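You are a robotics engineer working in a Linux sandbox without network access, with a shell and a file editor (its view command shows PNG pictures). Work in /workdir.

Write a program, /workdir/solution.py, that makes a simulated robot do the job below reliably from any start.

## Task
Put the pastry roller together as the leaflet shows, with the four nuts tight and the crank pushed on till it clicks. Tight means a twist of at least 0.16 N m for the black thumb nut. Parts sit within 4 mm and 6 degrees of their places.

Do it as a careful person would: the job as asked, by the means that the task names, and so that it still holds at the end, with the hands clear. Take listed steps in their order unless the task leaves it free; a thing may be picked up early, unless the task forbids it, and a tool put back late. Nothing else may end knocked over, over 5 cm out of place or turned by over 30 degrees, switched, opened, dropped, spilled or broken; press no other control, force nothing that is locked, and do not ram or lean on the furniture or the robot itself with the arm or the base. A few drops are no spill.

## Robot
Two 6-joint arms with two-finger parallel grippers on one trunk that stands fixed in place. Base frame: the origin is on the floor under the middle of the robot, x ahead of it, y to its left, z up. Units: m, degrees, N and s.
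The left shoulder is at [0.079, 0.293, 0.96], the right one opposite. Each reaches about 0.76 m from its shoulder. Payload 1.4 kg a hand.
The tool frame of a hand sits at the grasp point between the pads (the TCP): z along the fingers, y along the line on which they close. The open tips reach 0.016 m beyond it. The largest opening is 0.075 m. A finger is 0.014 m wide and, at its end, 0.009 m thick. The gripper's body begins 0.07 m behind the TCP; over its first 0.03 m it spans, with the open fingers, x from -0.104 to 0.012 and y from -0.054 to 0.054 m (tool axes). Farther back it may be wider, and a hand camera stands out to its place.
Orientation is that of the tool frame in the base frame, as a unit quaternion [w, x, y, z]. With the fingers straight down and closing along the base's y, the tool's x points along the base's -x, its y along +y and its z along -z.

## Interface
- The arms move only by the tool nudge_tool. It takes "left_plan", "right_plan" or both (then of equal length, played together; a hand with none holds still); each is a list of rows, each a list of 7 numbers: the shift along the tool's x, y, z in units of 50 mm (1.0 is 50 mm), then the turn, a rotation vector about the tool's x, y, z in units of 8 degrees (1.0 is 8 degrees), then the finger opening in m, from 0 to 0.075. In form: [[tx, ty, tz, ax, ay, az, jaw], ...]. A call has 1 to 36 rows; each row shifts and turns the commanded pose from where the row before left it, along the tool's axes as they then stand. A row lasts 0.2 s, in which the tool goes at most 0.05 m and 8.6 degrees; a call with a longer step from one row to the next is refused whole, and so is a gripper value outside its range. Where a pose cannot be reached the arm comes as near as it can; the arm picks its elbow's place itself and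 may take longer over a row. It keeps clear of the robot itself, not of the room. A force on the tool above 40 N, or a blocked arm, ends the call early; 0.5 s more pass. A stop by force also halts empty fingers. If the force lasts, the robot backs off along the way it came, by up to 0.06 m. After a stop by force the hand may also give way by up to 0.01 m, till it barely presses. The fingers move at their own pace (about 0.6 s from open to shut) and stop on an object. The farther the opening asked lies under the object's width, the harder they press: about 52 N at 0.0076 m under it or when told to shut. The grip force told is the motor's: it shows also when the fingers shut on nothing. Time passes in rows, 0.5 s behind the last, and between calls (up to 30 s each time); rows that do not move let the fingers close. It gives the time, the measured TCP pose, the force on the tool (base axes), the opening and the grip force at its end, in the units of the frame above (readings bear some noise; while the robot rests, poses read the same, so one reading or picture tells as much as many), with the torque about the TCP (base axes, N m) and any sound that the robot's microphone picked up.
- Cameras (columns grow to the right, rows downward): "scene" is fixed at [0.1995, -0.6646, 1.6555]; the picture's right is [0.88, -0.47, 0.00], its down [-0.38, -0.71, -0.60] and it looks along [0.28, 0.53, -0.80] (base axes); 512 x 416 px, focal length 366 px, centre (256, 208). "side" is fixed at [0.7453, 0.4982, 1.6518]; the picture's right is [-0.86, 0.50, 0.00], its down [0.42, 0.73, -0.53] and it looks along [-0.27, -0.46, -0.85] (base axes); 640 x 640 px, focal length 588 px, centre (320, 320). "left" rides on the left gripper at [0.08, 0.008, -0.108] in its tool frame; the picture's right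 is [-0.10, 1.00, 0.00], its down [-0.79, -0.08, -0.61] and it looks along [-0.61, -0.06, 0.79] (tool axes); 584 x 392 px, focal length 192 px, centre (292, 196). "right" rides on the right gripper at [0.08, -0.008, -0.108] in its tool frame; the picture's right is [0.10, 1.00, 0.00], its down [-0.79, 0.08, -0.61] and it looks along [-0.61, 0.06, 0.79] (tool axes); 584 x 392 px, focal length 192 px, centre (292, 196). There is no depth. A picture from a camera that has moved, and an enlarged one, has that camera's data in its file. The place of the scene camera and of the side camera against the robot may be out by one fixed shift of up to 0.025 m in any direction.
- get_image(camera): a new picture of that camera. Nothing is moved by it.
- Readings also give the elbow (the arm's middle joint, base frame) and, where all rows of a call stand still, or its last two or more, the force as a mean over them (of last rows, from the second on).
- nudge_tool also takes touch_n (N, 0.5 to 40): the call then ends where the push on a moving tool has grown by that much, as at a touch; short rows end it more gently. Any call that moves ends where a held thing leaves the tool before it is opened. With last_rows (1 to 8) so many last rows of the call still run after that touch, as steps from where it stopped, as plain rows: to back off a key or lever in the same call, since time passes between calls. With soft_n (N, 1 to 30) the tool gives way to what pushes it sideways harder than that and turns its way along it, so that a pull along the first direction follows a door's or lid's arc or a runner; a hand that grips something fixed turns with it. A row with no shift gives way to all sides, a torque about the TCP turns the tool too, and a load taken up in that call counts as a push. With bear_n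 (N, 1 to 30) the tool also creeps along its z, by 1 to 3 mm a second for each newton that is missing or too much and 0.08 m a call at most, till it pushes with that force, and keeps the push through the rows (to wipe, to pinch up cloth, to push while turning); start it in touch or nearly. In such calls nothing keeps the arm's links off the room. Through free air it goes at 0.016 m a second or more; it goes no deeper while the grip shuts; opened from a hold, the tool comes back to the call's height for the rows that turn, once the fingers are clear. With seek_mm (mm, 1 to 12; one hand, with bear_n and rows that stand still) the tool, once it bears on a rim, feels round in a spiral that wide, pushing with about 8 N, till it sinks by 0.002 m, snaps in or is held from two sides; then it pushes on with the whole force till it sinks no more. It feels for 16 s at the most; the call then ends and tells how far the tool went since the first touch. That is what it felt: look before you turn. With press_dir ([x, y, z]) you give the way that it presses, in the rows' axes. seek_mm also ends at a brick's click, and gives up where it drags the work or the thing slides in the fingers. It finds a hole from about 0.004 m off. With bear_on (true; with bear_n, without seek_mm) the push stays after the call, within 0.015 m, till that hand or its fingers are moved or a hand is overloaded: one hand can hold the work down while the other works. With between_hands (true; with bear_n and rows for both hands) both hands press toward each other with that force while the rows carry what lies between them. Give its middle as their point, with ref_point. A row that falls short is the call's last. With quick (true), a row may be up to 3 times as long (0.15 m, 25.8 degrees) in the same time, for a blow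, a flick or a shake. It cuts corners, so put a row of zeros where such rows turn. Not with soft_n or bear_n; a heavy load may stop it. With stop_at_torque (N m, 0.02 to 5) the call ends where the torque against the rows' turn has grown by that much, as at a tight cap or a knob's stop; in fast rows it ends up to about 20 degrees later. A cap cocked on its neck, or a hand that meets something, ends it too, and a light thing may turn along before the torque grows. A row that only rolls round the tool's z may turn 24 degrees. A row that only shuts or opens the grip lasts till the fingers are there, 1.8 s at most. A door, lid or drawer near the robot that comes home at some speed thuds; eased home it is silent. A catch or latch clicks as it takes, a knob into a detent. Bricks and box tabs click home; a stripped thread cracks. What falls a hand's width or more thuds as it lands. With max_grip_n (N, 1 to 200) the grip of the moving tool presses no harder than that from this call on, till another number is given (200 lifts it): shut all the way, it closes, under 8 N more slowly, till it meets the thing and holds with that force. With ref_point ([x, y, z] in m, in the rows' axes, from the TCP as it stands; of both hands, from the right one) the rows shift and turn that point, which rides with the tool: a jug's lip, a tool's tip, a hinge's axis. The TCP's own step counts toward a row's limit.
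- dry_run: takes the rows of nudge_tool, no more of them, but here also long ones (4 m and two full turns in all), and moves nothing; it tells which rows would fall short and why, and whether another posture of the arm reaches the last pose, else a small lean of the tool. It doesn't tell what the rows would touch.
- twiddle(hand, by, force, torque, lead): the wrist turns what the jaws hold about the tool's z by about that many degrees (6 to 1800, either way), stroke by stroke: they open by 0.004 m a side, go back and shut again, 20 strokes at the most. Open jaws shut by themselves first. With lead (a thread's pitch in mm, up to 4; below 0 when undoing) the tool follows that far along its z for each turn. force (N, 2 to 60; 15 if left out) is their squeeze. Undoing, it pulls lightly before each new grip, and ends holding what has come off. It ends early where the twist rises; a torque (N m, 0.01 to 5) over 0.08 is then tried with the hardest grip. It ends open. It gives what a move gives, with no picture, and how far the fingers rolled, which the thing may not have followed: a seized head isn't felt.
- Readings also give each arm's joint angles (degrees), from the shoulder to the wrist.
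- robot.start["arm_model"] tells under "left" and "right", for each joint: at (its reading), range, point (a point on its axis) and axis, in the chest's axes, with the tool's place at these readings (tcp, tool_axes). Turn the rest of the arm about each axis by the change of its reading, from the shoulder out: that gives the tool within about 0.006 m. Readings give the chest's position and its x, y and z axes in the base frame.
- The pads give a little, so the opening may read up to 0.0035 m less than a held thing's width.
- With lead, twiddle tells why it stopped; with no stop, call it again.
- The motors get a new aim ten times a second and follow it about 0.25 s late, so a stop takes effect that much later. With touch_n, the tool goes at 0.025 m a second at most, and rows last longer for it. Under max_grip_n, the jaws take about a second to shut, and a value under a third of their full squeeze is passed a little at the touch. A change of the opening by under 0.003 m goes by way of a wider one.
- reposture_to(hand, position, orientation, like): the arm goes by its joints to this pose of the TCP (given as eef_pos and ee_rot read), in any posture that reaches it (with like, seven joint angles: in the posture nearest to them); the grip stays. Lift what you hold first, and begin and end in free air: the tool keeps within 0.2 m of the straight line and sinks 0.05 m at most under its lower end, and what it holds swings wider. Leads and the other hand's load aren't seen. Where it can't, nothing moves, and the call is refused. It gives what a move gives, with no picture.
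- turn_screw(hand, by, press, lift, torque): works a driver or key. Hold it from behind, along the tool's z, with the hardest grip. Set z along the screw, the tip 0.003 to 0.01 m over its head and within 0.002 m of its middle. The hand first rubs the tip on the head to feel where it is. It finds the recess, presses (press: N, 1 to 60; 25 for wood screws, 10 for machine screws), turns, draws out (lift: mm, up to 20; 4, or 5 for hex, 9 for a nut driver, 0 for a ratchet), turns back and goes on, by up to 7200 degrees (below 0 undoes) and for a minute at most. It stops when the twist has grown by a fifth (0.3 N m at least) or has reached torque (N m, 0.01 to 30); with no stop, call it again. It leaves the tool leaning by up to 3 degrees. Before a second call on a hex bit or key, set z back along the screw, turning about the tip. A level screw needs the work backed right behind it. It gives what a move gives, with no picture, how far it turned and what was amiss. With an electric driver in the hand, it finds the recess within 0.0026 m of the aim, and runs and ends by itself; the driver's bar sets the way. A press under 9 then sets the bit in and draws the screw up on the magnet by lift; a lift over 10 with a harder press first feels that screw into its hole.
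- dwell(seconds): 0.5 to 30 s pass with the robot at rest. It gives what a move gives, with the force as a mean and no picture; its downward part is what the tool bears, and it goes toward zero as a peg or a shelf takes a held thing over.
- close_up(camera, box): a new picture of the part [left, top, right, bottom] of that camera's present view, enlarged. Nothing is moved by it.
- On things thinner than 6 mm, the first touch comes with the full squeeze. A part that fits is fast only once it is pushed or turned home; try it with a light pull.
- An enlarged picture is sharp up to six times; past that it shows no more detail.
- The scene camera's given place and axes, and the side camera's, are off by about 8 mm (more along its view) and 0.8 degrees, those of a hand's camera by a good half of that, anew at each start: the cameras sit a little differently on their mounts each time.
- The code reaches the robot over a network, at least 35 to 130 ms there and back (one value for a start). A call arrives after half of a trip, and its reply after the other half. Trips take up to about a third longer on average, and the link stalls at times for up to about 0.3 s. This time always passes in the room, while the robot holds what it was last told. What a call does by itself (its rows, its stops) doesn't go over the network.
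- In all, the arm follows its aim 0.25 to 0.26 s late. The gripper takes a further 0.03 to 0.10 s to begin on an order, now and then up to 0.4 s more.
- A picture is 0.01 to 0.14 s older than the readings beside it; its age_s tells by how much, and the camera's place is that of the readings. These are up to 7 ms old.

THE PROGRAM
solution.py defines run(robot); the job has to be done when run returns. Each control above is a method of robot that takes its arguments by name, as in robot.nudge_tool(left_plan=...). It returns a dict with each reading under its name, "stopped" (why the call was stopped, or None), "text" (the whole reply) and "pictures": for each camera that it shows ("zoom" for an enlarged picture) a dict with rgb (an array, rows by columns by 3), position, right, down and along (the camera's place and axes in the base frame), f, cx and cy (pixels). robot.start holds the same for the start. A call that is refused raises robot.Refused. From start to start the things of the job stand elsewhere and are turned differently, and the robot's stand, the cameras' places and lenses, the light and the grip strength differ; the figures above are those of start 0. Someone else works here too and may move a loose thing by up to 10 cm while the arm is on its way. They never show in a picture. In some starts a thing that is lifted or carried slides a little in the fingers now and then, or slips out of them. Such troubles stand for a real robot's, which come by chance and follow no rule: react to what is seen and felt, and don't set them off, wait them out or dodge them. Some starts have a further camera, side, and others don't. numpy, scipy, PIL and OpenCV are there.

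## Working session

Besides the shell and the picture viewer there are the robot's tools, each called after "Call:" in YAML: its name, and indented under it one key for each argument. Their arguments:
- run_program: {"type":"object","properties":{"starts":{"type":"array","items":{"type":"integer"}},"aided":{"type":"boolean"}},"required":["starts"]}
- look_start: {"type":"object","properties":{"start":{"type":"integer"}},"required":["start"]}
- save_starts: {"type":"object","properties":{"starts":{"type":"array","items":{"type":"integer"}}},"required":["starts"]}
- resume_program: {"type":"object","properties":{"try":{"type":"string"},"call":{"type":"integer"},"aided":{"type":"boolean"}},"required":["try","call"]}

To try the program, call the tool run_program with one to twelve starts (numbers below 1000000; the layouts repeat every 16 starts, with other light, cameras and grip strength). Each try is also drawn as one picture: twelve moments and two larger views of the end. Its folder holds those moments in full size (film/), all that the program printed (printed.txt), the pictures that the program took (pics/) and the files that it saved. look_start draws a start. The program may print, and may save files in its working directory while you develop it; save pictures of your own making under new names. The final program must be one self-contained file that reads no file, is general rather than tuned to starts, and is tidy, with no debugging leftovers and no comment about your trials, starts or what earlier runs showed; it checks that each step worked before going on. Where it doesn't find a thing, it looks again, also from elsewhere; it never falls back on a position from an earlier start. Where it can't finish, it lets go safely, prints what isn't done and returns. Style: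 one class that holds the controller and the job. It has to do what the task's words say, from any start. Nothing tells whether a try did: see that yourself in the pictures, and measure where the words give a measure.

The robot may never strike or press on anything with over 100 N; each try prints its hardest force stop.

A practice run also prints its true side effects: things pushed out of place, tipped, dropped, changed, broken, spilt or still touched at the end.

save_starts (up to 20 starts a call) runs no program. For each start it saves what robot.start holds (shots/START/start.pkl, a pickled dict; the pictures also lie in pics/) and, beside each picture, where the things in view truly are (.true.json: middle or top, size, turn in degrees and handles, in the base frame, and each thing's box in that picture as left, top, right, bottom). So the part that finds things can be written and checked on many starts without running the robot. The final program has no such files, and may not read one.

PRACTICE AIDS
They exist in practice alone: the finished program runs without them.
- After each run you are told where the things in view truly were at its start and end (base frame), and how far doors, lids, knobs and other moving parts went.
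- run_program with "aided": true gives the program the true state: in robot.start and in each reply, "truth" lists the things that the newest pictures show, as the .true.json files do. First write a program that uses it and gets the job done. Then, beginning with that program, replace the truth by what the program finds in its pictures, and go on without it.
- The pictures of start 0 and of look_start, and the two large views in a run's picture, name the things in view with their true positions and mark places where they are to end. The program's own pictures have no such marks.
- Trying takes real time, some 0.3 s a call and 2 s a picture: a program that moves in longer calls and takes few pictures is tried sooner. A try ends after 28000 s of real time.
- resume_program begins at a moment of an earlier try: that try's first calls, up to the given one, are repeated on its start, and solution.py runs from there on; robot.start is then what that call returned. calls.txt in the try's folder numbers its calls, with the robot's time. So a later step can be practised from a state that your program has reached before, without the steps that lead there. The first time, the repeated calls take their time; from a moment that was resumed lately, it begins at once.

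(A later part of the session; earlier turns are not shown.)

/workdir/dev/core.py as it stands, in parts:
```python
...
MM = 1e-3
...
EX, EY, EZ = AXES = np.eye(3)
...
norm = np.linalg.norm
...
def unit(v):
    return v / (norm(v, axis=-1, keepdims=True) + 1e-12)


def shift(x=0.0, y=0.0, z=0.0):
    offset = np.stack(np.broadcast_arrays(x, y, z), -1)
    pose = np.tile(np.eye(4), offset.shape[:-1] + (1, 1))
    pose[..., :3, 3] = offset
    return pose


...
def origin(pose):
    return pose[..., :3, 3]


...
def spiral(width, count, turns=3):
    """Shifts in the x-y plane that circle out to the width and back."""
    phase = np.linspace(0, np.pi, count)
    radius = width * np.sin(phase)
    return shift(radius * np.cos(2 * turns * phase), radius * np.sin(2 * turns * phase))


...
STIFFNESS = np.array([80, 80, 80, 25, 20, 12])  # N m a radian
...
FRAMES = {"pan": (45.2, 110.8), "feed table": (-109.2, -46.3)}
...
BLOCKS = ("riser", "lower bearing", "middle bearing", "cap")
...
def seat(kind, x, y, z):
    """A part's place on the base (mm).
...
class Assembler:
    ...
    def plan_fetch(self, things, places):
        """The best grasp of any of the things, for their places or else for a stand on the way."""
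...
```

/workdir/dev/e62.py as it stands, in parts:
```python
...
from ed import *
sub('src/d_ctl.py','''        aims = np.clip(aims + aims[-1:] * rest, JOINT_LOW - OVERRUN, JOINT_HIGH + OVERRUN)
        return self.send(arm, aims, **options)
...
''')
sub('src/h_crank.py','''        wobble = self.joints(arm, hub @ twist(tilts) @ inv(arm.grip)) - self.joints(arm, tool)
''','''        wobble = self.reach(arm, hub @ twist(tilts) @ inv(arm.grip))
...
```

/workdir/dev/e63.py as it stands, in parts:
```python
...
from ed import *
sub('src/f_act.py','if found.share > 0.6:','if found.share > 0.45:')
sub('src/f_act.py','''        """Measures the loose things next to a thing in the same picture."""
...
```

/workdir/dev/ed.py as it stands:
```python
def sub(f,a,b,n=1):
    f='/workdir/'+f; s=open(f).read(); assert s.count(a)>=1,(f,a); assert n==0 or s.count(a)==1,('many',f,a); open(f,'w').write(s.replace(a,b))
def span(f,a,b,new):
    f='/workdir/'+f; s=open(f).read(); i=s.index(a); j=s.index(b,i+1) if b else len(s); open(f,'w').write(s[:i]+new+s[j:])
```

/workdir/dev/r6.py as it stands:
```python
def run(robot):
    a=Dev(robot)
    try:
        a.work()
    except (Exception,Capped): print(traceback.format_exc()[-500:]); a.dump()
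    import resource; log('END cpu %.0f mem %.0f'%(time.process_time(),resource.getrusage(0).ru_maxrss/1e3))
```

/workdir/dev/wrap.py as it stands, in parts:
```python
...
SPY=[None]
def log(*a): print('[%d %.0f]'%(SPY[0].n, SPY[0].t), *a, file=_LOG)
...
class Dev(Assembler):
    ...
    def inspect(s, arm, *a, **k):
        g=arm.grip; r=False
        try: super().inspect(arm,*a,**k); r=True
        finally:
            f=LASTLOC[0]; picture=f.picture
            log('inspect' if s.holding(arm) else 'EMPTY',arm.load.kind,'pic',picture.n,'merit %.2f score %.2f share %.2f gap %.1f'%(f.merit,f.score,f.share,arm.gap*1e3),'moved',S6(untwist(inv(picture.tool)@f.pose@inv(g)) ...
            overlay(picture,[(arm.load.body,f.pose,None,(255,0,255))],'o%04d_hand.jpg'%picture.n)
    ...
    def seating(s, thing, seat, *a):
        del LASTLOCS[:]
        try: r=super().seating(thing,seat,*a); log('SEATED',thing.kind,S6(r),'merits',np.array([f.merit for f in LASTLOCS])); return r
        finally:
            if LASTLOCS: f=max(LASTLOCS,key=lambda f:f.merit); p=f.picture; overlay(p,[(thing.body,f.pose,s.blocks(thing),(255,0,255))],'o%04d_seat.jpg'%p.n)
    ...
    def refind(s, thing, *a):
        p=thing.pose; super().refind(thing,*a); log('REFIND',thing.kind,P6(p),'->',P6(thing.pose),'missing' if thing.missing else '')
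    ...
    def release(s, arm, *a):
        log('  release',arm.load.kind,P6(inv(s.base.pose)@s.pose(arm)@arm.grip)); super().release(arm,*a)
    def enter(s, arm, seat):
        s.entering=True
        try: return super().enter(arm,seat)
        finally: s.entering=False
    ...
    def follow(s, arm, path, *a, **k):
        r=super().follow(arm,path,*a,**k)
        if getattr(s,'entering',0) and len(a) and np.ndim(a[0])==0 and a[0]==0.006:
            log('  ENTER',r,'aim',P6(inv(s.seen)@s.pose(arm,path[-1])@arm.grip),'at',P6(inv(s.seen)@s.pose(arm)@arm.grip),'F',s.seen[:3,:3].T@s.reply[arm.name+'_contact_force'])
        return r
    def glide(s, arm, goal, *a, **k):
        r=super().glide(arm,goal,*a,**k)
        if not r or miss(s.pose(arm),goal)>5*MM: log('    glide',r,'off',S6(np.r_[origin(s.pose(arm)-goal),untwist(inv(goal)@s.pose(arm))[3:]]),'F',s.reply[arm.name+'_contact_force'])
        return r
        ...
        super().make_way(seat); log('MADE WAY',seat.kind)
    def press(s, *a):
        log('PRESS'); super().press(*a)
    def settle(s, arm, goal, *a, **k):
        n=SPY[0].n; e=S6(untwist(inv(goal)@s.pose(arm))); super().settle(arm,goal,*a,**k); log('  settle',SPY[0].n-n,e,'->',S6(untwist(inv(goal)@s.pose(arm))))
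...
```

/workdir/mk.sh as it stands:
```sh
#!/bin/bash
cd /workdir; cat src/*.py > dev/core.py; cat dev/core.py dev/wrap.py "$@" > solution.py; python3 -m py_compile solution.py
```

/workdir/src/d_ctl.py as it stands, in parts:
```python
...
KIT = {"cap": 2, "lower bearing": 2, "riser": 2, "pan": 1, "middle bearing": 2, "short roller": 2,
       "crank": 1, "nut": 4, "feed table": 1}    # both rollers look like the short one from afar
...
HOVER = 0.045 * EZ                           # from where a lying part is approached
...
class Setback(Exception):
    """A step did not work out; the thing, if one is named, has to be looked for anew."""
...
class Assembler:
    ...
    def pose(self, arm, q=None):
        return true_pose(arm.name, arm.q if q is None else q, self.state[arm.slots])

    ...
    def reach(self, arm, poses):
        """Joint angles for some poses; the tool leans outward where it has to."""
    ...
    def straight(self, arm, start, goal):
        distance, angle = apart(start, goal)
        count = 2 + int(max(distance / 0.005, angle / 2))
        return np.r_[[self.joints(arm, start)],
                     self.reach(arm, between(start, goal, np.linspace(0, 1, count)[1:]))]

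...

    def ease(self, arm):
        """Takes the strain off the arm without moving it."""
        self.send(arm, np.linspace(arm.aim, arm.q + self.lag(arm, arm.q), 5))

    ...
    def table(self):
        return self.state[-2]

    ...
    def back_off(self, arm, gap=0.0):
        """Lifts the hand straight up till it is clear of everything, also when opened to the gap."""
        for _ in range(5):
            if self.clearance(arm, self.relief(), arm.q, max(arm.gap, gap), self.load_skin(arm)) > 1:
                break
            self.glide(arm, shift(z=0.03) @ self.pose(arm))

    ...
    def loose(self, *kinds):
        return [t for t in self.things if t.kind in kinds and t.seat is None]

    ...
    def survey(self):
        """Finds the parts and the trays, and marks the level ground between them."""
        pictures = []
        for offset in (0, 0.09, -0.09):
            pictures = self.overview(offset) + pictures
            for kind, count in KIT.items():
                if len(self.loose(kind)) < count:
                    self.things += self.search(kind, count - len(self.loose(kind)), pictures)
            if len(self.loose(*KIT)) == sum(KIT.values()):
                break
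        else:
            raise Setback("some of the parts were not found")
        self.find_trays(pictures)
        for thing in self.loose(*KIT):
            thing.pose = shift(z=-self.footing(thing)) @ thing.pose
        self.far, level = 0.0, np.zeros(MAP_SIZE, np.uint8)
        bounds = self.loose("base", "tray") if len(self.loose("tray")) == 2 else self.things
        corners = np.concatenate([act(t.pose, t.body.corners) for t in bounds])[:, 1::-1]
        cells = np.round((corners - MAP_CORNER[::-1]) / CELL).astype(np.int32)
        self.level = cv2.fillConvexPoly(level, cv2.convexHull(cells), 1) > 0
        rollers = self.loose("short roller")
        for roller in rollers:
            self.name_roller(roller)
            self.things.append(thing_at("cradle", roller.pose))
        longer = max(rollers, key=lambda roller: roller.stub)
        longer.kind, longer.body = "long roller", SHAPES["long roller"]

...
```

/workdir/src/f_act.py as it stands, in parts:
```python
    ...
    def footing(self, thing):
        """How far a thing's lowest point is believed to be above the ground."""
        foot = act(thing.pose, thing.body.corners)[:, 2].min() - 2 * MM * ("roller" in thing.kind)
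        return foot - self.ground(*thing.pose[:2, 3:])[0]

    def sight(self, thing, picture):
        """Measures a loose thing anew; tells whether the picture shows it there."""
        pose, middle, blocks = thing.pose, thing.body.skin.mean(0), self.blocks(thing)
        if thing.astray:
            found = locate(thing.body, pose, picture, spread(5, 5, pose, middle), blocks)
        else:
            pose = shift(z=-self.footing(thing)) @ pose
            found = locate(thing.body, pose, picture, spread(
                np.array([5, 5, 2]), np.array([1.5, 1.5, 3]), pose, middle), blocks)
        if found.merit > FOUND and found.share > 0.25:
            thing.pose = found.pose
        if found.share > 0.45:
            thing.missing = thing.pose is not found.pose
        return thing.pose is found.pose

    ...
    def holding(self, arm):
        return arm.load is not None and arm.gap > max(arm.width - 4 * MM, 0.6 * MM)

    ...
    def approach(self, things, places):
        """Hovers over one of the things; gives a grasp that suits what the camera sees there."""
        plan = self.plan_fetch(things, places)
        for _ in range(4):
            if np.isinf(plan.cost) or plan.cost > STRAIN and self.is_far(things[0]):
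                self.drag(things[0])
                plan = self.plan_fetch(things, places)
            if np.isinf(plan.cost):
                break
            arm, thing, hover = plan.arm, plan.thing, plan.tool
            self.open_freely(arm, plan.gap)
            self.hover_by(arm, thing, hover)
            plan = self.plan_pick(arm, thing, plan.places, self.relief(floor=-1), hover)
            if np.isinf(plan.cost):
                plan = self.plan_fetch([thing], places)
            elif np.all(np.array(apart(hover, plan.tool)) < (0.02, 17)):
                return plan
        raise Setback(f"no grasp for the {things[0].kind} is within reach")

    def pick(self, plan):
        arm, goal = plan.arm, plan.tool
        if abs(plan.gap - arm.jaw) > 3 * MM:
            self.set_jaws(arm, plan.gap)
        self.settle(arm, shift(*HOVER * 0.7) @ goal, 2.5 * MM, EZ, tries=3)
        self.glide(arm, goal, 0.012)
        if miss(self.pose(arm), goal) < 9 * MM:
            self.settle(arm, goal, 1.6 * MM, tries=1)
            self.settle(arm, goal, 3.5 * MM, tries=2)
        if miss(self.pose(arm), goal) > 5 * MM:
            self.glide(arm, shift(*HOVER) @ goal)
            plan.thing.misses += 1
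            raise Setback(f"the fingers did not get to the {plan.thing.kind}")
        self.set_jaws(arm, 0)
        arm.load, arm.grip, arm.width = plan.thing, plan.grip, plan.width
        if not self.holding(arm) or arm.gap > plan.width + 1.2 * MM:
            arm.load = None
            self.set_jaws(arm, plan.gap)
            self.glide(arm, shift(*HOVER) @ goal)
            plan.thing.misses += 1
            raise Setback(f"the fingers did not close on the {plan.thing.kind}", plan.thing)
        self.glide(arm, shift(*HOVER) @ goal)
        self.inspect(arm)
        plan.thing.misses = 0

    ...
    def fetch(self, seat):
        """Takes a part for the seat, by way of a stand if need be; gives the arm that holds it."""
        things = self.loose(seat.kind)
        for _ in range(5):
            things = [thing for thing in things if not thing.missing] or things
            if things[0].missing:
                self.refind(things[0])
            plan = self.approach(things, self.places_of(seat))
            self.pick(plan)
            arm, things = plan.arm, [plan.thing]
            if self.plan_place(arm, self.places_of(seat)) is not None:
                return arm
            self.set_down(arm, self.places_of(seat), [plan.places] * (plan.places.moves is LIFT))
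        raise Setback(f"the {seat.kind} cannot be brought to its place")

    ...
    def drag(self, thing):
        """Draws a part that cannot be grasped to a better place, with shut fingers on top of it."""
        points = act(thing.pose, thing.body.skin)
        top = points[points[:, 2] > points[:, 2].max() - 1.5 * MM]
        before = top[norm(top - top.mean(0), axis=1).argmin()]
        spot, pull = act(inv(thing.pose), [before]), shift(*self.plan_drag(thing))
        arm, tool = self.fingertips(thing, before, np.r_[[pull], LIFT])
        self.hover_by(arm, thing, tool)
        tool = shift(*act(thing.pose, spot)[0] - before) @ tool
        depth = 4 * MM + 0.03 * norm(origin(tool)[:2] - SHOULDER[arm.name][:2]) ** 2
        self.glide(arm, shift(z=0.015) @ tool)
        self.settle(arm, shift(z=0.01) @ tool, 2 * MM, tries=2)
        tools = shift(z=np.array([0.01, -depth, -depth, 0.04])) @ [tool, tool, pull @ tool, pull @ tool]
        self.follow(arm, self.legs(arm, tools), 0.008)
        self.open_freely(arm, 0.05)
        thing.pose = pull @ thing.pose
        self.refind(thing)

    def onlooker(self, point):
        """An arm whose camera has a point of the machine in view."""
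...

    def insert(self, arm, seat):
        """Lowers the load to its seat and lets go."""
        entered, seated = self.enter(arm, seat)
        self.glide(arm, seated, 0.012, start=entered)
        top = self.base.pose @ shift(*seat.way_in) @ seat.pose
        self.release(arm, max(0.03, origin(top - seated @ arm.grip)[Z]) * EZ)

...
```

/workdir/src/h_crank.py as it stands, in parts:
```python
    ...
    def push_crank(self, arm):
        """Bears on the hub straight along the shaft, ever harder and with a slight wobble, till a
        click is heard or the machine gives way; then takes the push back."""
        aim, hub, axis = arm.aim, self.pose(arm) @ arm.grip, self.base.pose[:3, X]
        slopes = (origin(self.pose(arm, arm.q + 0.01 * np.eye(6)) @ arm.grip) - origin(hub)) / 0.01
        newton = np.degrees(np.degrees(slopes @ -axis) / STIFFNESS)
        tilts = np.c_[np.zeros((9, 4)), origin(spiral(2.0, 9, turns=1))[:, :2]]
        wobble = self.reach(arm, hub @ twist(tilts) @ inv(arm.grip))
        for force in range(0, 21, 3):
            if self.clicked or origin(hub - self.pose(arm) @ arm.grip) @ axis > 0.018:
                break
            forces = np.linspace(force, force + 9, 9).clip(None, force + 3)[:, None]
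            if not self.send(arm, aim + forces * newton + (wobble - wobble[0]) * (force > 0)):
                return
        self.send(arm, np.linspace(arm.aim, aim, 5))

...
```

```bash
cd /workdir && grep -n "nut" runs/054_start122/log.txt | grep -v stroke | head -70; cat runs/054_start122/printed.txt | head -30
```

```text
30:[58 100] search nut 12 [289.7 333.1 739.1   0.    0.2] 0.65 [217.  214.3 740.3   0.    0.2] 0.61 [230.2 432.8 739.   -0.    0.1] 0.57 [290.4 -43.  738.3  -0.    0.2] 0.56
45:[62 136] thing nut [289.7 333.1 741.7   0.    0.2] 0.65 0.00
46:[62 136] thing nut [217.  214.3 737.7   0.    0.2] 0.61 0.00
47:[62 136] thing nut [230.2 432.8 737.7  -0.    0.1] 0.57 0.00
48:[62 136] thing nut [290.4 -43.  737.7  -0.    0.2] 0.56 0.00
58:[62 136] MADE WAY nut
67:[65 149] sight nut pic 65 merit 0.73 score 0.73 share 0.52 moved [ 1.9 -4.7  0.8  0.2  0.1 -0. ] 
110:[115 232] sight nut pic 115 merit 0.77 score 0.77 share 1.00 moved [ 2.5 -3.8  0.9  0.6  0.7 -0. ] 
311:[322 497] STEP 10 nut
312:[326 511] sight nut pic 326 merit 0.65 score 0.66 share 1.00 moved [ 2.2  0.7  4.5 -0.1  0.4  0. ] 
313:[326 511] PICK nut right cost 5.8 skew 0 gap 48 tool [293.8 -46.3 765.9 135.  173. ] grip [-0.8  0.8 22.9]
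318:[333 518] inspect nut pic 333 merit 0.72 score 0.72 share 1.00 gap 26.2 moved [ 2.3  0.   1.4  0.1  0.8 -0. ] 
319:[336 527] inspect nut pic 336 merit 0.80 score 0.80 share 1.00 gap 26.2 moved [-0.3  0.1  0.2  0.4  0.5 -0. ] 
322:[339 528] inspect nut pic 339 merit 0.80 score 0.80 share 1.00 gap 26.2 moved [-0.1  0.1  0.2  0.3  0.2 -0. ] 
326:[345 532] inspect nut pic 345 merit 0.78 score 0.78 share 1.00 gap 26.2 moved [-0.   0.   0.   0.2  0.  -0. ] 
332:[351 535] inspect nut pic 351 merit 0.77 score 0.77 share 1.00 gap 26.2 moved [ 0.   0.   0.   0.1 -0.1 -0. ] 
341:[362 559] inspect nut pic 362 merit 0.78 score 0.78 share 1.00 gap 26.2 moved [ 0.  -0.1  0.  -0.2 -0.2  0. ] 
347:[368 563] inspect nut pic 368 merit 0.80 score 0.80 share 1.00 gap 26.2 moved [-0.   0.   0.1 -0.   0.1  0. ] 
350:[374 566] inspect nut pic 374 merit 0.77 score 0.77 share 1.00 gap 26.2 moved [ 0.  -0.  -0.   0.1 -0.  -0. ] 
357:[380 570] inspect nut pic 380 merit 0.78 score 0.78 share 1.00 gap 26.2 moved [ 0.   0.  -0.1 -0.   0.2  0. ] 
364:[389 585]   release nut [ 70.7  28.3 143.2  76.7   0.8]
367:[393 588] SEATED nut [0.9 1.7 4.9 0.4 0.5 0. ] merits [0.48 0.58]
408:[459 790] SEATED nut [-0.1  0.3  0.7  0.4  0.   0. ] merits [0.66 0.66]
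410:[459 790] STEP 11 nut
411:[462 799] sight nut pic 462 merit 0.82 score 0.85 share 1.00 moved [-0.8  5.5  8.3  0.   0.   0. ] 
412:[465 803] sight nut pic 465 merit 0.80 score 0.80 share 1.00 moved [-0.1  1.   1.1 -0.1  0.1  0. ] 
413:[468 809] sight nut pic 468 merit 0.59 score 0.73 share 1.00 moved [ 2.5 -1.6  0.3  0.3 -0.  -0. ] 
414:[471 814] sight nut pic 471 merit 0.78 score 0.78 share 1.00 moved [-2.7  1.5 -0.6 -0.1  0.4  0. ] 
415:[471 814] SETBACK no grasp for the nut is within reach
416:[471 814] STEP 11 nut
417:[476 835] sight nut pic 476 merit 0.73 score 0.73 share 1.00 moved [ 6.9 -3.8 -4.2  0.4 -0.6 -0.1] 
418:[476 835] PICK nut left cost 18.2 skew 0 gap 48 tool [295.2 337.  768.  120.1 136.3] grip [-3.2  5.5 20.4]
423:[481 841] inspect nut pic 481 merit 0.80 score 0.80 share 1.00 gap 25.8 moved [ 1.5  0.   0.7 -0.4 -1.9  0.4] 
424:[483 853]   release nut [-102.3 -186.4   -0.9 -150.1    0.1]
425:[486 855] sight nut pic 486 merit 0.75 score 0.82 share 1.00 moved [ 3.  -0.5 -0.6  0.3  0.1  0. ] 
426:[490 868] sight nut pic 490 merit 0.68 score 0.71 share 1.00 moved [ 6.5  4.   2.   0.4 -0.6 -0. ] 
427:[490 868] PICK nut right cost 3.7 skew 0 gap 48 tool [349.5  68.2 766.9 180.  179.1] grip [ 0.  0. 23.]
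432:[497 877] inspect nut pic 497 merit 0.74 score 0.75 share 1.00 gap 26.5 moved [-1.1  0.  -3.3  0.4  0.6 -0. ] 
433:[499 884] inspect nut pic 499 merit 0.74 score 0.74 share 1.00 gap 26.5 moved [ 0.5 -0.1 -0.7  0.2  0.7  0. ] 
436:[505 888] inspect nut pic 505 merit 0.70 score 0.71 share 1.00 gap 26.5 moved [ 0.5  0.  -0.6  0.2  0.5 -0. ] 
439:[509 890] inspect nut pic 509 merit 0.68 score 0.68 share 1.00 gap 26.5 moved [-0.1  0.   0.  -0.   0.1  0. ] 
442:[515 893] inspect nut pic 515 merit 0.66 score 0.67 share 1.00 gap 26.5 moved [-0.  -0.   0.   0.   0.1 -0. ] 
447:[521 907]   release nut [ 69.3 -28.5 143.6 144.4   0.4]
449:[524 909] SEATED nut [ 1.2  0.3  4.7 -0.1 -0.3 -0. ] merits [0.52 0.61]
487:[584 1112] SEATED nut [ 0.2  0.2  1.1  0.6 -0.4 -0. ] merits [0.65 0.66]
489:[584 1112] STEP 12 nut
490:[588 1141] sight nut pic 588 merit 0.62 score 0.63 share 1.00 moved [ 8.3  0.1  4.4  0.   0.4 -0. ] 
491:[588 1141] PICK nut left cost 16.3 skew 0 gap 48 tool [238.7 432.9 765.2 135.  179.5] grip [-0.  0. 23.]
496:[593 1148] inspect nut pic 593 merit 0.77 score 0.77 share 1.00 gap 25.7 moved [-0.6  0.1  1.   0.1  0.2  0. ] 
497:[595 1153]   release nut [-253.7 -196.     4.8  105.1    0.1]
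498:[598 1156] sight nut pic 598 merit 0.56 score 0.57 share 1.00 moved [-0.4  2.1  1.   0.3 -0.4 -0. ] 
499:[602 1170] sight nut pic 602 merit 0.79 score 0.79 share 1.00 moved [-4.5  2.9  0.9 -0.3  0.8  0. ] 
500:[602 1170] PICK nut right cost 10.8 skew 0 gap 48 tool [ 378.8  209.7  771.5 -105.3  142.6] grip [-1.4 -5.3 24.1]
507:[610 1178] inspect nut pic 610 merit 0.85 score 0.85 share 1.00 gap 25.9 moved [ 0.5 -0.  -1.3 -0.2 -0.3  0.1] 
508:[612 1182] inspect nut pic 612 merit 0.83 score 0.83 share 1.00 gap 25.9 moved [ 0.3 -0.  -0.4 -0.3  0.4  0.2] 
515:[620 1189] inspect nut pic 620 merit 0.83 score 0.83 share 1.00 gap 25.8 moved [ 0.2  0.  -0.1  0.2 -0.3 -0.1] 
518:[626 1206] inspect nut pic 626 merit 0.84 score 0.84 share 1.00 gap 25.8 moved [-0.   0.1  0.1  0.2  0.1 -0.1] 
521:[632 1209] inspect nut pic 632 merit 0.85 score 0.85 share 1.00 gap 25.8 moved [ 0.2  0.  -0.2 -0.  -0.2  0. ] 
526:[638 1212] inspect nut pic 638 merit 0.82 score 0.82 share 1.00 gap 25.8 moved [ 0.1  0.   0.   0.2 -0.7 -0.2] 
529:[644 1229] inspect nut pic 644 merit 0.83 score 0.83 share 1.00 gap 25.8 moved [ 0.2  0.  -0.2  0.2 -0.  -0.1] 
533:[650 1233] inspect nut pic 650 merit 0.83 score 0.83 share 1.00 gap 25.8 moved [-0.1  0.1  0.1  0.1 -0.1 -0. ] 
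536:[653 1234] inspect nut pic 653 merit 0.83 score 0.83 share 1.00 gap 25.8 moved [-0.  -0.   0.  -0.  -0.1  0. ] 
541:[659 1238] inspect nut pic 659 merit 0.83 score 0.83 share 1.00 gap 25.8 moved [-0.   0.  -0.2 -0.   0.5  0. ] 
545:[669 1257] inspect nut pic 669 merit 0.84 score 0.84 share 1.00 gap 25.8 moved [ 0.1 -0.  -0.  -0.1  0.1  0. ] 
549:[675 1261] inspect nut pic 675 merit 0.84 score 0.84 share 1.00 gap 25.8 moved [-0.1  0.   0.1 -0.1  0.8  0.1] 
553:[679 1263] inspect nut pic 679 merit 0.84 score 0.84 share 1.00 gap 25.8 moved [-0.3  0.   0.1  0.1  2.3 -0. ] 
556:[683 1265] inspect nut pic 683 merit 0.86 score 0.86 share 1.00 gap 25.8 moved [-0.  -0.  -0.  -0.   0.3  0. ] 
561:[692 1280]   release nut [-68.3  23.7 143.4   9.    0.6]
563:[695 1282] SEATED nut [-0.1 -0.2  7.7  0.  -0.2  0. ] merits [0.26 0.67]
663:[838 1580] SEATED nut [ 0.   0.2  1.   0.2 -0.  -0. ] merits [0.71 0.71]
[144] the fingers did not get to the lower bearing
[154] the fingers did not get to the lower bearing
[471] no grasp for the nut is within reach
[853] no grasp for the nut is within reach
```

```bash
cd /workdir && grep -n "STEP" runs/054_start121/log.txt | head -20; awk '/STEP 4 /,/PRESS/' runs/054_start121/log.txt | grep -v "^\[.*base " | cut -c1-190; for r in runs/05[1-4]_start*; do echo $r; grep "SEATED.*roller" $r/log.txt | cut -c1-80; done
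```

```text
82:[84 211] STEP 0 riser
105:[108 243] STEP 1 riser
138:[146 314] STEP 2 lower bearing
159:[169 344] STEP 3 lower bearing
180:[189 370] STEP 4 long roller
201:[211 404] STEP 5 middle bearing
249:[264 477] STEP 5 middle bearing
281:[305 541] STEP 5 middle bearing
313:[343 599] STEP 5 middle bearing
345:[379 662] STEP 5 middle bearing
377:[417 720] STEP 5 middle bearing
409:[453 777] STEP 5 middle bearing
413:[455 787] STEP 6 middle bearing
445:[495 856] STEP 7 short roller
465:[517 888] STEP 8 cap
484:[539 920] STEP 9 cap
503:[561 948] STEP 10 nut
560:[641 1177] STEP 11 nut
618:[729 1410] STEP 12 nut
678:[809 1637] STEP 13 nut
[189 370] STEP 4 long roller
[192 378] sight long roller pic 192 merit 0.68 score 0.69 share 1.00 moved [-4.2  2.1 -3.2 -0.  -0.9  0.1] 
[192 378] sight short roller pic 192 merit 0.63 score 0.63 share 0.83 moved [-4.1  1.  -3.3  0.  -0.6 -0.1] 
[192 378] PICK long roller right cost 2.7 skew 0 gap 59 tool [ 235.3 -494.4  778.5   91.8  162.7] grip [-20.3   1.1   8.6]
[193 380]   settle 1 [ -7.3  -5.  -14.1  -7.    1.4   1.6] -> [-0.2  0.4  1.1 -0.3 -0.4  0.2]
[194 382]   settle 0 [ 0.6 -0.6  0.8  0.   0.   0.1] -> [ 0.6 -0.6  0.8  0.   0.   0.1]
[194 382]   settle 0 [ 0.6 -0.6  0.8  0.   0.   0.1] -> [ 0.6 -0.6  0.8  0.   0.   0.1]
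[195 383]   shut 38.4
[196 385]     glide True off [-2.2  4.1 -4.3  0.7  1.2 -0.3] F [-0.3, 0.5, -4.4]
[197 385] inspect long roller pic 197 merit 0.60 score 0.61 share 1.00 gap 38.4 moved [-0.9 -0.2 -0.9 -0.1  0.4 -0.4] 
[200 394] inspect long roller pic 200 merit 0.59 score 0.60 share 1.00 gap 38.4 moved [ 0.   0.1  0.5  0.  -0.2 -0. ] 
[202 396]   settle 1 [-13.7   2.4 -69.1   0.3   0.9   0.1] -> [ 0.5  0.1 -0.2 -0.1  0.2  0. ]
[203 396] inspect long roller pic 203 merit 0.59 score 0.61 share 1.00 gap 38.4 moved [ 0.1  0.1 -0.2  0.   0.1  0. ] 
[205 398]   ENTER True aim [-0.   0.  87.   0.   7.5] at [-0.1  0.2 87.4  0.1  7.3] F [-0.3   0.11 -2.7 ]
[206 399]   ENTER True aim [-0.   0.  82.   0.   7.5] at [-0.4 -0.2 82.   0.2  7.3] F [-0.39  0.32 -3.4 ]
[207 399]   release long roller [-0.2 -0.8 76.   0.1  7.3]
[211 404] SEATED long roller [ 0.9 -0.1  0.7  0.  -1.  -0.2] merits [0.56]
[211 404] DUMP 5
[211 404] STEP 5 middle bearing
[214 411] sight middle bearing pic 214 merit 0.87 score 0.87 share 1.00 moved [ 1.  -3.9 -0.7  0.3 -0.1 -0. ] 
[214 411] PICK middle bearing right cost 2.4 skew 0 gap 42 tool [362.3 -77.6 780.5 -47.2 179.7] grip [-0. -0. 37.]
[215 413]   settle 1 [ -4.8   0.4 -11.9  -0.3   0.3  -0.1] -> [ 0.9  1.5  0.8 -0.1  0.2  0. ]
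[216 414]   settle 0 [-0.8 -1.  -0.8 -0.1  0.2 -0.2] -> [-0.8 -1.  -0.8 -0.1  0.2 -0.2]
[216 414]   settle 0 [-0.8 -1.  -0.8 -0.1  0.2 -0.2] -> [-0.8 -1.  -0.8 -0.1  0.2 -0.2]
[217 416]   shut 21.1
[219 417] inspect middle bearing pic 219 merit 0.76 score 0.82 share 0.91 gap 21.1 moved [-0.5 -0.2  1.   0.1 -0.4  0. ] 
[221 424] inspect middle bearing pic 221 merit 0.70 score 0.79 share 0.89 gap 21.1 moved [-0.1  0.1  0.4 -0.2 -0.1  0.2] 
[223 425]   settle 1 [-0.5  2.3 -7.7 -0.4 -0.3 -0.8] -> [ 0.6 -0.6 -0.1  0.1  0.2 -0. ]
[224 425] inspect middle bearing pic 224 merit 0.69 score 0.78 share 0.89 gap 21.1 moved [ 0.2 -0.  -0.4  0.2 -0.2  0. ] 
[226 426]   ENTER True aim [  70.    0.  138. -180.    0.] at [  70.2    0.3  138.1 -179.9    0.1] F [ 0.4  -0.02 -0.8 ]
[227 427]   ENTER True aim [  70.    0.  133. -180.    0.] at [  70.4   -0.5  133.2 -179.9    0.1] F [-0.16  0.71 -0.3 ]
[228 429]     glide True off [-0.1 -0.1 14.7  0.1  0.1  0.2] F [2.1, 1.1, 12.6]
[228 429]   release middle bearing [ 68.8  -0.1  91.4 179.5   0.2]
[231 432] SEATED middle bearing [ 0.3  0.4 17.   0.1  0.7 -0.2] merits [0.34 0.48 0.68 0.67 0.63 0.61]
[231 432] PRESS
runs/051_start100
[206 352] SEATED long roller [ 0.3  0.4  1.   0.  -0.2  0. ] merits [0.61]
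[278 456] SEATED short roller [ 0.3  0.6  0.8  0.  -0.9 -0.1] merits [0.61]
runs/051_start104
[193 335] SEATED long roller [ 0.7  0.1  1.6  0.  -0.6  0.2] merits [0.57]
[272 437] SEATED short roller [ 0.8  0.9  0.1 -0.  -0.6  0.2] merits [0.69]
runs/051_start105
[252 537] SEATED long roller [ 0.4 -0.3  0.9 -0.  -0.5 -0.6] merits [0.54]
[345 694] SEATED short roller [ 0.9 -1.   0.2 -0.  -0.7 -0.2] merits [0.64]
runs/051_start106
[211 416] SEATED long roller [2.1 0.3 2.7 0.  0.2 0.1] merits [0.57]
[275 515] SEATED short roller [-0.6  0.7  1.7  0.  -0.5  0.2] merits [0.62]
runs/051_start107
[201 368] SEATED long roller [-1.3  0.7  1.3  0.   0.3 -0. ] merits [0.44]
[287 483] SEATED short roller [-2.   0.6  1.6  0.  -0.3  0.3] merits [0.49]
runs/051_start108
[198 427] SEATED long roller [ 0.7  0.9  1.4  0.  -0.5 -0.2] merits [0.57]
[264 539] SEATED short roller [ 0.5 -0.6  0.3 -0.  -0.5 -0. ] merits [0.62]
runs/051_start93
[203 364] SEATED long roller [ 0.5  0.5  1.5 -0.  -0.6  0.1] merits [0.58]
[274 473] SEATED short roller [-0.1  0.8  1.8 -0.   0.2  0.3] merits [0.73]
runs/051_start94
[193 343] SEATED long roller [ 1.4  0.3  1.4  0.  -0.7 -0.2] merits [0.63]
[277 466] SEATED short roller [ 0.9 -0.5  0.2 -0.  -1.1  0.1] merits [0.67]
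runs/051_start95
[437 1192] SEATED long roller [-1.1  0.3  1.7 -0.   0.1  0.3] merits [0.65]
[529 1361] SEATED short roller [-0.9 -0.2  2.5 -0.  -1.   0. ] merits [0.63]
runs/051_start96
[236 491] SEATED long roller [ 1.1  0.5  2.  -0.  -0.3  0.2] merits [0.63]
[326 650] SEATED short roller [-0.6 -0.4  2.3 -0.  -0.4 -0. ] merits [0.59]
runs/051_start97
[191 359] SEATED long roller [ 1.8  0.6  1.5  0.   0.8 -0.1] merits [0.55]
[269 472] SEATED short roller [-1.   0.9  0.8  0.   0.2 -0.1] merits [0.58]
runs/051_start98
[199 352] SEATED long roller [ 0.8  0.5  1.7 -0.  -0.5  0.3] merits [0.58]
[278 453] SEATED short roller [-0.9  1.   1.8 -0.  -0.2  0.4] merits [0.68]
runs/052_start106
runs/052_start95
runs/053_start95
runs/054_start121
[211 404] SEATED long roller [ 0.9 -0.1  0.7  0.  -1.  -0.2] merits [0.56]
[517 888] SEATED short roller [-0.1  0.7  0.2 -0.  -0.5 -0.3] merits [0.67]
runs/054_start122
[203 342] SEATED long roller [ 1.2  0.6  1.5  0.  -0.4 -0.1] merits [0.56]
[274 438] SEATED short roller [ 1.6  1.1  1.2 -0.  -0.4 -0.1] merits [0.65]
runs/054_start123
[190 321] SEATED long roller [-1.9 -0.7  1.4  0.   0.   0. ] merits [0.56]
[258 417] SEATED short roller [-0.3 -0.3  1.4  0.  -0.3  0.1] merits [0.62]
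runs/054_start127
[238 478] SEATED long roller [-0.3 -0.7  1.6 -0.  -0.1  0.4] merits [0.61]
[359 646] SEATED short roller [ 0.5 -0.6  2.2  0.  -0.8  0.2] merits [0.62]grep: runs/053_start95/log.txt: No such file or directory
```

```bash
cd /workdir && for r in runs/05[1-4]_start*; do echo $r; grep -E "release (pan|feed)|SEATED (pan|feed)" $r/log.txt | cut -c1-100; done; awk '/STEP 14 /,/STEP 15/' runs/054_start122/log.txt | cut -c1-190
```

```text
runs/051_start100
[817 1781]   release pan [  -2.4   77.1   18.8 -179.9    0.7]
[820 1783] SEATED pan [ 0.3 -0.3 -0.4  0.6 -0.4  1.1] merits [0.59 0.62 0.59 0.3  0.29 0.29 0.31 0.2
[838 1810]   release feed table [ -0.4 -77.5  15.9 179.9   0.3]
[841 1812] SEATED feed table [ 2.6 -1.6  1.4  0.   0.9  1.4] merits [0.63 0.64 0.62 0.41 0.33 0.36 0
runs/051_start104
[768 1683]   release pan [ 278.3   55.8    5.4 -131.8    0.4]
[789 1710]   release pan [   0.4   75.    15.5 -179.8    0.2]
[792 1712] SEATED pan [ 2.7  4.6 13.7  0.2  1.8 -0.3] merits [0.59 0.58 0.85 0.85 0.82 0.39 0.33 0.3
[801 1734] SEATED pan [ 0.   1.8  6.5  2.7 -0.5  0.1] merits [0.45 0.68 0.71 0.64 0.61 0.38 0.24 0.1
[837 1802]   release pan [ 0.7 77.2 17.1  0.4  0.5]
[840 1804] SEATED pan [ 0.2 -1.5  1.4 -0.2 -0.1  0.1] merits [0.72 0.52 0.54 0.57 0.22 0.24 0.25 0.2
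[858 1829]   release feed table [  0.7 -76.5  22.    0.4   0.4]
[861 1831] SEATED feed table [-0.3  0.8 -0.7 -0.   0.2 -0.7] merits [0.72 0.6  0.6  0.36 0.33 0.22 0
runs/051_start105
[766 1763]   release pan [-1.4 76.6 16.4  0.2  0.5]
[769 1765] SEATED pan [ 0.6 -0.4 -2.1 -0.7 -0.3 -0.7] merits [0.63 0.63 0.62 0.61 0.64 0.29 0.24 0.2
[904 1987]   release feed table [ 156.7 -108.3    0.4   87.2    0.1]
runs/051_start106
runs/051_start107
[754 1632]   release pan [  1.4  77.9  20.6 179.8   0.6]
[757 1635] SEATED pan [ 1.3  0.5  2.3 -0.9 -1.3 -0.6] merits [0.53 0.52 0.39 0.25 0.46 0.42 0.22 0.3
[777 1668]   release feed table [  1.  -74.8  50.4 179.8   0.5]
[784 1674] SEATED feed table [-1.8 -1.3 -0.9 -0.1  0.4 -0.8] merits [0.64 0.47 0.31 0.28 0.29 0.3  0
runs/051_start108
[712 1677]   release pan [ 0.7 78.8 48.2  0.2  0.3]
[715 1679] SEATED pan [-0.8 -2.   1.7  0.6 -0.1  0.5] merits [0.75 0.75 0.56 0.55 0.28 0.26 0.17 0.1
[732 1705]   release feed table [  0.7 -76.4  22.4   0.5   0.3]
[735 1707] SEATED feed table [-0.1 -0.8 -0.1 -0.3 -0.5 -0.7] merits [0.6  0.56 0.44 0.3  0.21 0.2  0
runs/051_start93
[744 1688]   release pan [  0.3  78.2  16.5 179.8   0.2]
[747 1691] SEATED pan [-0.8  0.4  2.  -0.4 -2.1  0.2] merits [0.76 0.77 0.71 0.56 0.25 0.23 0.31 0.3
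[765 1717]   release feed table [ -0.6 -76.9  15.8   0.1   0.1]
[768 1719] SEATED feed table [-2.6  0.4  0.9 -0.3  0.6  0.1] merits [0.68 0.68 0.44 0.32 0.29 0.28 0
runs/051_start94
[705 1630]   release pan [ 0.6 76.4 16.5  0.2  0.6]
[708 1632] SEATED pan [-0.5  1.1  1.8 -1.2  0.1 -0.1] merits [0.82 0.82 0.7  0.68 0.54 0.33 0.4  0.3
[731 1686]   release feed table [-157.7  106.6   13.6   88.     0.3]
[762 1739]   release feed table [ -0.3 -77.7  17.5  -0.    0.3]
[765 1741] SEATED feed table [-0.2  1.3 -1.3 -0.5  0.3  0. ] merits [0.52 0.5  0.37 0.31 0.32 0.32 0
runs/051_start95
[954 2465]   release pan [-0.7 77.4 16.5  0.2  0.1]
[957 2467] SEATED pan [ 2.8  1.4  1.3 -1.  -0.3  0.4] merits [0.73 0.7  0.58 0.27 0.32 0.32 0.21 0.1
[972 2492]   release feed table [  0.8 -76.7  15.2   0.1   0.4]
[975 2494] SEATED feed table [ 1.1 -0.2 -0.6 -0.3 -0.1  0.1] merits [0.66 0.64 0.39 0.4  0.35 0.31 0
runs/051_start96
[806 1903]   release pan [-0.3 77.3 15.2  0.5  0.3]
[809 1905] SEATED pan [ 0.6  0.8  0.6 -0.6  0.2 -0. ] merits [0.75 0.74 0.82 0.83 0.81 0.38 0.28 0.3
[827 1932]   release feed table [ -0.  -77.8  17.1   0.2   0.1]
[830 1935] SEATED feed table [ 0.3  0.3 -1.1  0.1 -0.4 -0. ] merits [0.66 0.66 0.37 0.35 0.33 0.34 0
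runs/051_start97
[787 1748]   release pan [ 0.6 78.6 15.7  0.   0.3]
[790 1750] SEATED pan [-1.9  1.8  1.9 -1.  -0.3 -1.1] merits [0.61 0.6  0.34 0.29 0.47 0.38 0.27 0.3
[809 1785]   release feed table [ -0.8 -79.3  23.9 179.8   0.4]
[812 1787] SEATED feed table [ 0.8  0.  -0.4 -0.  -0.   0.8] merits [0.69 0.71 0.68 0.35 0.31 0.23 0
runs/051_start98
[760 1720]   release pan [   0.9   76.6   16.5 -179.9    0.1]
[763 1722] SEATED pan [ 0.8  0.8 -2.7  2.1 -0.3  0.4] merits [0.8  0.75 0.71 0.68 0.5  0.3  0.28 0.2
[780 1753]   release feed table [ -1.2 -77.7  16.2   0.1   0.3]
[783 1755] SEATED feed table [-0.6  0.4 -0.2  0.  -0.1  0.2] merits [0.75 0.74 0.66 0.32 0.29 0.28 0
runs/052_start106
runs/052_start95
runs/053_start95
runs/054_start121
[912 1902]   release pan [-1.1 76.9 15.6 -0.1  0.5]
[915 1904] SEATED pan [-0.3 -0.7  1.1  0.8  0.1  0.5] merits [0.69]
[934 1936]   release feed table [  3.1 -78.4  20.4   0.3   0.5]
[937 1938] SEATED feed table [-0.1  0.6 -1.  -0.2 -0.4  0.1] merits [0.58]
runs/054_start122
[1039 2093]   release pan [ 0.5 81.2 17.3  0.1  0.8]
[1042 2095] SEATED pan [-0.3  0.9  1.1 -1.  -0.5  2.1] merits [0.63]
[1061 2124]   release feed table [  -1.2  -79.1   14.8 -179.9    0.1]
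[1064 2126] SEATED feed table [-0.5 -0.  -1.5 -0.1  0.1 -0.1] merits [0.61]
runs/054_start123
[697 1517]   release pan [   0.2   78.5   19.2 -179.9    0.6]
[700 1519] SEATED pan [-0.9  0.2  1.2 -1.4 -0.7 -1.1] merits [0.5]
[722 1556]   release feed table [   0.8  -77.    52.8 -180.     0.2]
[725 1558] SEATED feed table [-0.8  1.   0.3 -0.1 -0.7  0.1] merits [0.6]
runs/054_start127
[779 1756]   release pan [ 0.5 75.9 16.6  0.4  0.3]
[782 1758] SEATED pan [-0.5  0.3 -1.8  1.5 -0.2 -0.6] merits [0.62]
[801 1787]   release feed table [ -0.2 -77.1  17.8  -0.1   0.3]
[804 1789] SEATED feed table [ 0.8  0.1 -0.5  0.2 -0.1 -0.2] merits [0.61]
[1018 2055] STEP 14 pan
[1022 2067] sight pan pic 1022 merit 0.61 score 0.61 share 0.98 moved [-2.3 -7.5  2.1  0.7  0.6 -0.5] 
[1022 2067] PICK pan right cost 11.1 skew 0 gap 23 tool [ 414.9 -284.5  776.3   89.1  149.4] grip [24.5 25.5 29.8]
[1023 2070]     glide True off [-4.7 -1.5 -1.3  0.4 -0.2 -0.4] F [-1.3, -0.4, 0.9]
[1024 2070]   settle 2 [-10.7  -3.3 -15.6  -1.7   0.1   0.4] -> [-0.2  2.1  0.7 -0.1  0.2  0.1]
[1025 2072]   settle 0 [-1.2 -0.  -0.7  0.2 -0.3  0.1] -> [-1.2 -0.  -0.7  0.2 -0.3  0.1]
[1025 2072]   settle 0 [-1.2 -0.  -0.7  0.2 -0.3  0.1] -> [-1.2 -0.  -0.7  0.2 -0.3  0.1]
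[1026 2073]   shut 1.3
[1028 2074] inspect pan pic 1028 merit 0.73 score 0.74 share 0.75 gap 1.3 moved [ 2.9 -0.8  1.8 -1.3  1.  -0.3] 
[1031 2086] inspect pan pic 1031 merit 0.70 score 0.70 share 0.73 gap 1.3 moved [-0.2  0.1  1.4  0.  -0.9  0.4] 
[1032 2086] base right pic 1032 score 0.59 share 0.54 innov [ 1.8 -0.3 -1.8  0.1  0.1  0.3] -> [ 510.25  -83.85  745.38 -105.24] 
[1033 2088]     glide True off [-2.  -0.8 -5.2 -0.3  0.3  0.5] F [1.2, -0.5, -1.4]
[1034 2089]   settle 2 [-7.2  1.4 -5.1 -0.  -0.8  0.5] -> [-0.8  0.7 -3.4 -0.3 -0.   0.1]
[1035 2089] inspect pan pic 1035 merit 0.72 score 0.72 share 0.74 gap 1.3 moved [-0.   0.1  0.3 -0.2  0.1 -0. ] 
[1036 2089] base right pic 1036 score 0.57 share 0.57 innov [ 2.7  1.  -0.4  0.1  0.1  0.1] -> [ 510.07  -84.73  745.86 -105.25] 
[1037 2091]   ENTER True aim [ 0.  78.  16.4 -0.   0. ] at [-1.5 80.9 18.1 -0.   0.7] F [ 0.8 -0.3  1.4]
[1038 2092]   ENTER True aim [ 0.  78.  16.4 -0.   0. ] at [-1.5 80.9 18.1 -0.   0.7] F [0.2  0.78 2.3 ]
[1039 2093]   release pan [ 0.5 81.2 17.3  0.1  0.8]
[1042 2095] base right pic 1042 score 0.64 share 0.56 innov [ 1.8  0.8 -0.1  0.1  0.1  0.1] -> [ 510.02  -85.29  746.1  -105.26] 
[1042 2095] SEATED pan [-0.3  0.9  1.1 -1.  -0.5  2.1] merits [0.63]
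[1042 2095] DUMP 15
[1042 2095] STEP 15 feed tablegrep: runs/053_start95/log.txt: No such file or directory
```

```bash
cd /workdir && rm -rf src_bak7 && cp -r src src_bak7 && cat > /tmp/e1.py <<'EOF'
import sys; sys.path.insert(0,'/workdir/dev')
from ed import *
# ground consistency
sub('src/f_act.py','''    def sight(self, thing, picture):''','''    def bed_down(self):
        """Sets all that lies about on the ground, as high as that is now believed to be."""
        for tray in self.loose("tray"):
            tray.pose[2, 3] = self.table()
        for thing in self.loose(*KIT, "long roller"):
            if not thing.astray or abs(self.footing(thing)) < 4 * MM:
                thing.pose = shift(z=-self.footing(thing)) @ thing.pose

    def sight(self, thing, picture):''')
sub('src/d_ctl.py','''        for thing in self.loose(*KIT):
            thing.pose = shift(z=-self.footing(thing)) @ thing.pose
''','''        self.bed_down()
''')
sub('src/f_act.py','''        plan = self.plan_fetch(things, places)
        for _ in range(4):''','''        self.bed_down()
        plan = self.plan_fetch(things, places)
        for _ in range(4):''')
sub('src/f_act.py','''        thing.pose = pull @ thing.pose
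        self.refind(thing)
''','''        thing.pose = pull @ thing.pose
        self.refind(thing)
        self.bed_down()
''')
# strain helper
sub('src/d_ctl.py','''    def ease(self, arm):''','''    def strain(self, arm, force):
        """How far the joints' aims have to lead for the load to bear with a force at its origin."""
        places = origin(self.pose(arm, arm.q + 0.01 * np.eye(7, 6)) @ arm.grip)
        return np.degrees(np.degrees((places[:6] - places[6]) / 0.01 @ force) / STIFFNESS)

    def ease(self, arm):''')
span('src/h_crank.py','        slopes = (origin(','        tilts =','''        newton = self.strain(arm, -axis)
''')
span('src/f_act.py','    def insert(self, arm, seat):',None,'''    def coax(self, arm, seated):
        """Works a block that has come down on the end of a roller past it, with a sideways push."""
        outward = unit(origin(seated @ arm.grip - self.base.pose) * [1, 1, 0])
        for force in (3, -3, 5, -5):
            lag = origin(self.pose(arm) - seated)[Z]
            if lag < 8 * MM or not self.holding(arm):
                break
            up = self.straight(arm, seated, shift(z=lag + 8 * MM) @ seated)
            down = up[::-1] + self.strain(arm, force * outward)
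            self.follow(arm, np.r_[up, down, up[:1]], 0.006, rest=1)

    def insert(self, arm, seat):
        """Lowers the load to its seat and lets go; what goes in a frame is shaken off its rim."""
        entered, seated = self.enter(arm, seat)
        self.glide(arm, seated, 0.012, start=entered)
        if seat.kind in BLOCKS:
            self.coax(arm, seated)
        if seat.kind in FRAMES:
            shake = shift(z=-MM) @ spiral(3.5 * MM, 24, turns=2) @ seated
            self.follow(arm, self.reach(arm, np.r_[[seated], shake]), 0.004)
            self.settle(arm, seated, 1.5 * MM, EZ, tries=3)
        top = self.base.pose @ shift(*seat.way_in) @ seat.pose
        self.release(arm, max(0.03, origin(top - seated @ arm.grip)[Z]) * EZ)

    def confirm(self, thing, seat):
        """Makes sure that a part sits at its place. A block that sticks is pressed home; if that
        does not help, it has to come off again."""
        for presses in range(3):
            offset = self.seating(thing, seat)
            if seat.kind not in BLOCKS or offset[Z] < 3.5 * MM or presses == 2:
                break
            self.press(thing, origin(seat.pose) + thing.body.corners[:, Z].max() * EZ)
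        if norm(offset[:3] * [1, 1, 0.7]) > 3.8 * MM or norm(offset[3:]) > 5:
            thing.misses += int(offset[Z] > 10 * MM)
            raise Setback(f"the {thing.kind} does not sit at its place", thing)
''')
sub('src/f_act.py','''        self.glide(arm, shift(*HOVER) @ goal)
        self.inspect(arm)
''','''        self.glide(arm, shift(*HOVER) @ goal)
        if plan.thing.astray:
            self.back_off(arm)
        self.inspect(arm)
''')
sub('src/f_act.py','''        things = self.loose(seat.kind)
        for _ in range(5):
            things = [thing for thing in things if not thing.missing] or things
''','''        things, place = self.loose(seat.kind), self.base.pose @ seat.pose
        things = [thing for thing in things if norm(origin(thing.pose - place)[:2]) < 0.03] or things
        for _ in range(5):
            things = [thing for thing in things if not thing.missing] or things
''')
sub('dev/wrap.py','''    def press(s, *a):''','''    def coax(s, arm, seated):
        n=SPY[0].n; a=origin(s.pose(arm)-seated); super().coax(arm,seated); log('  COAX' if SPY[0].n>n else '  down',SPY[0].n-n,a*1e3,'->',origin(s.pose(arm)-seated)*1e3,'F',s.reply[arm.name+'_contact_force'])
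    def press(s, *a):''')
EOF
python3 /tmp/e1.py && ./mk.sh dev/r6.py && cat src/h_crank.py | head -20 && cat dev/d17.py dev/d24.py | head -60
```

```text
    # ----------------------------------------------------------------------------------- crank

    def push_crank(self, arm):
        """Bears on the hub straight along the shaft, ever harder and with a slight wobble, till a
        click is heard or the machine gives way; then takes the push back."""
        aim, hub, axis = arm.aim, self.pose(arm) @ arm.grip, self.base.pose[:3, X]
        newton = self.strain(arm, -axis)
        tilts = np.c_[np.zeros((9, 4)), origin(spiral(2.0, 9, turns=1))[:, :2]]
        wobble = self.reach(arm, hub @ twist(tilts) @ inv(arm.grip))
        for force in range(0, 21, 3):
            if self.clicked or origin(hub - self.pose(arm) @ arm.grip) @ axis > 0.018:
                break
            forces = np.linspace(force, force + 9, 9).clip(None, force + 3)[:, None]
            if not self.send(arm, aim + forces * newton + (wobble - wobble[0]) * (force > 0)):
                return
        self.send(arm, np.linspace(arm.aim, aim, 5))

    def start_crank(self, arm, seat):
        """Slides the crank on the shaft and pushes it home. A loose crank would fall, so it is only
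import sys; sys.path.insert(0,'dev')
from d2 import *
def built(k):
    s=anyrun(RUNS[k])
    for st in LEAFLET[:16]:
        t=s.loose(st.kind)[0]; t.seat=st.pose; t.pose=s.base.pose@st.pose
    return s
RUNS.update({3:'047_start83',4:'047_start84',5:'047_start85',6:'047_start86',7:'047_start87',8:'047_start88',9:'047_start89',10:'047_start90',11:'047_start91',12:'047_start92'})
if __name__=='__main__':
  for k in map(int,sys.argv[1:]):
    s=built(k); st=LEAFLET[16]; t=s.loose('crank')[0]; print('LAYOUT',k,P6(s.base.pose),P6(t.pose),resting(t)[0][2,:3])
    relief=s.relief(-1); pl=s.places_of(st)
    for rest,_ in rests('crank'):
      hold=holds(t.kind,rest[None])
      for arm in s.arms:
        b=s.rate_places(arm,t.kind,pl,hold,relief); o=np.argsort(b.costs)
        print(' rest',rest[2,2].round(),arm.name,np.isfinite(b.costs).sum(),'of',len(o))
        for i in o[:4]:
            if np.isfinite(b.costs[i]):
                T=pl.poses[b.columns[i]]@hold.poses[i]; q=s.joints(arm,T); L=inv(s.base.pose)@T
                print('    w%.0f cost %.1f lever %.0f'%(hold.widths[i]*1e3,b.costs[i],(b.columns[i]*7.5+180)%360-180),'pad',(hold.poses[i]@[0,0,PAD,1])[:3]*1e3,'z',L[:3,2],'x',L[:3,0],'lee %.0f'%leeway(q),'sf',s.shortfall(arm,relief,q,hold.widths[i])*1e3)
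import sys; sys.path.insert(0,'dev')
from d17 import *
for k in map(int,sys.argv[1:]):
    s=built(k); st=LEAFLET[16]; things=s.loose('crank'); places=s.places_of(st); txt=''; t0=time.time()
    for _ in range(4):
        p=s.plan_fetch(things,places)
        if not np.isfinite(p.cost): txt+=' NOPLAN'; break
        a=p.arm; a.load,a.grip,a.width=p.thing,p.grip,p.width
        txt+=' %s%.0f/s%.0f/t%.0f/w%.0f'%(a.name[0].upper(),p.cost,p.skew,np.degrees(np.arccos(-p.tool[2,2])),p.width*1e3)
        G=s.plan_place(a,places)
        if G is not None:
            L=inv(s.base.pose)@G; T=G@inv(a.grip); q=s.joints(a,T); LT=inv(s.base.pose)@T
            ok=0
            for n in range(20):
                g=a.grip; a.grip=twist(np.random.randn(6)*[1.2e-3,.2e-3,1.2e-3,.4,2,.4])@g; G2=s.plan_place(a,places); a.grip=g
                ok+=0 if G2 is None else 1+100*((inv(s.base.pose)@G2)[0,3]<.084)
            txt+=' x %.0f skew %.0f lever %.0f toolz %s toolx %s q %s lee %.1f robust %d'%(L[0,3]*1e3,heading(L),np.degrees(np.arctan2(L[2,1],L[2,2])),LT[:3,2],LT[:3,0],np.round(q),leeway(q),ok); break
        G=s.plan_place(a,p.places); a.load=None
        if G is None: txt+=' NOSTAND'; break
        p.thing.pose=G; p.thing.regrasps+=1
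    print(k,'%.0fs'%(time.time()-t0),txt,flush=True)
```

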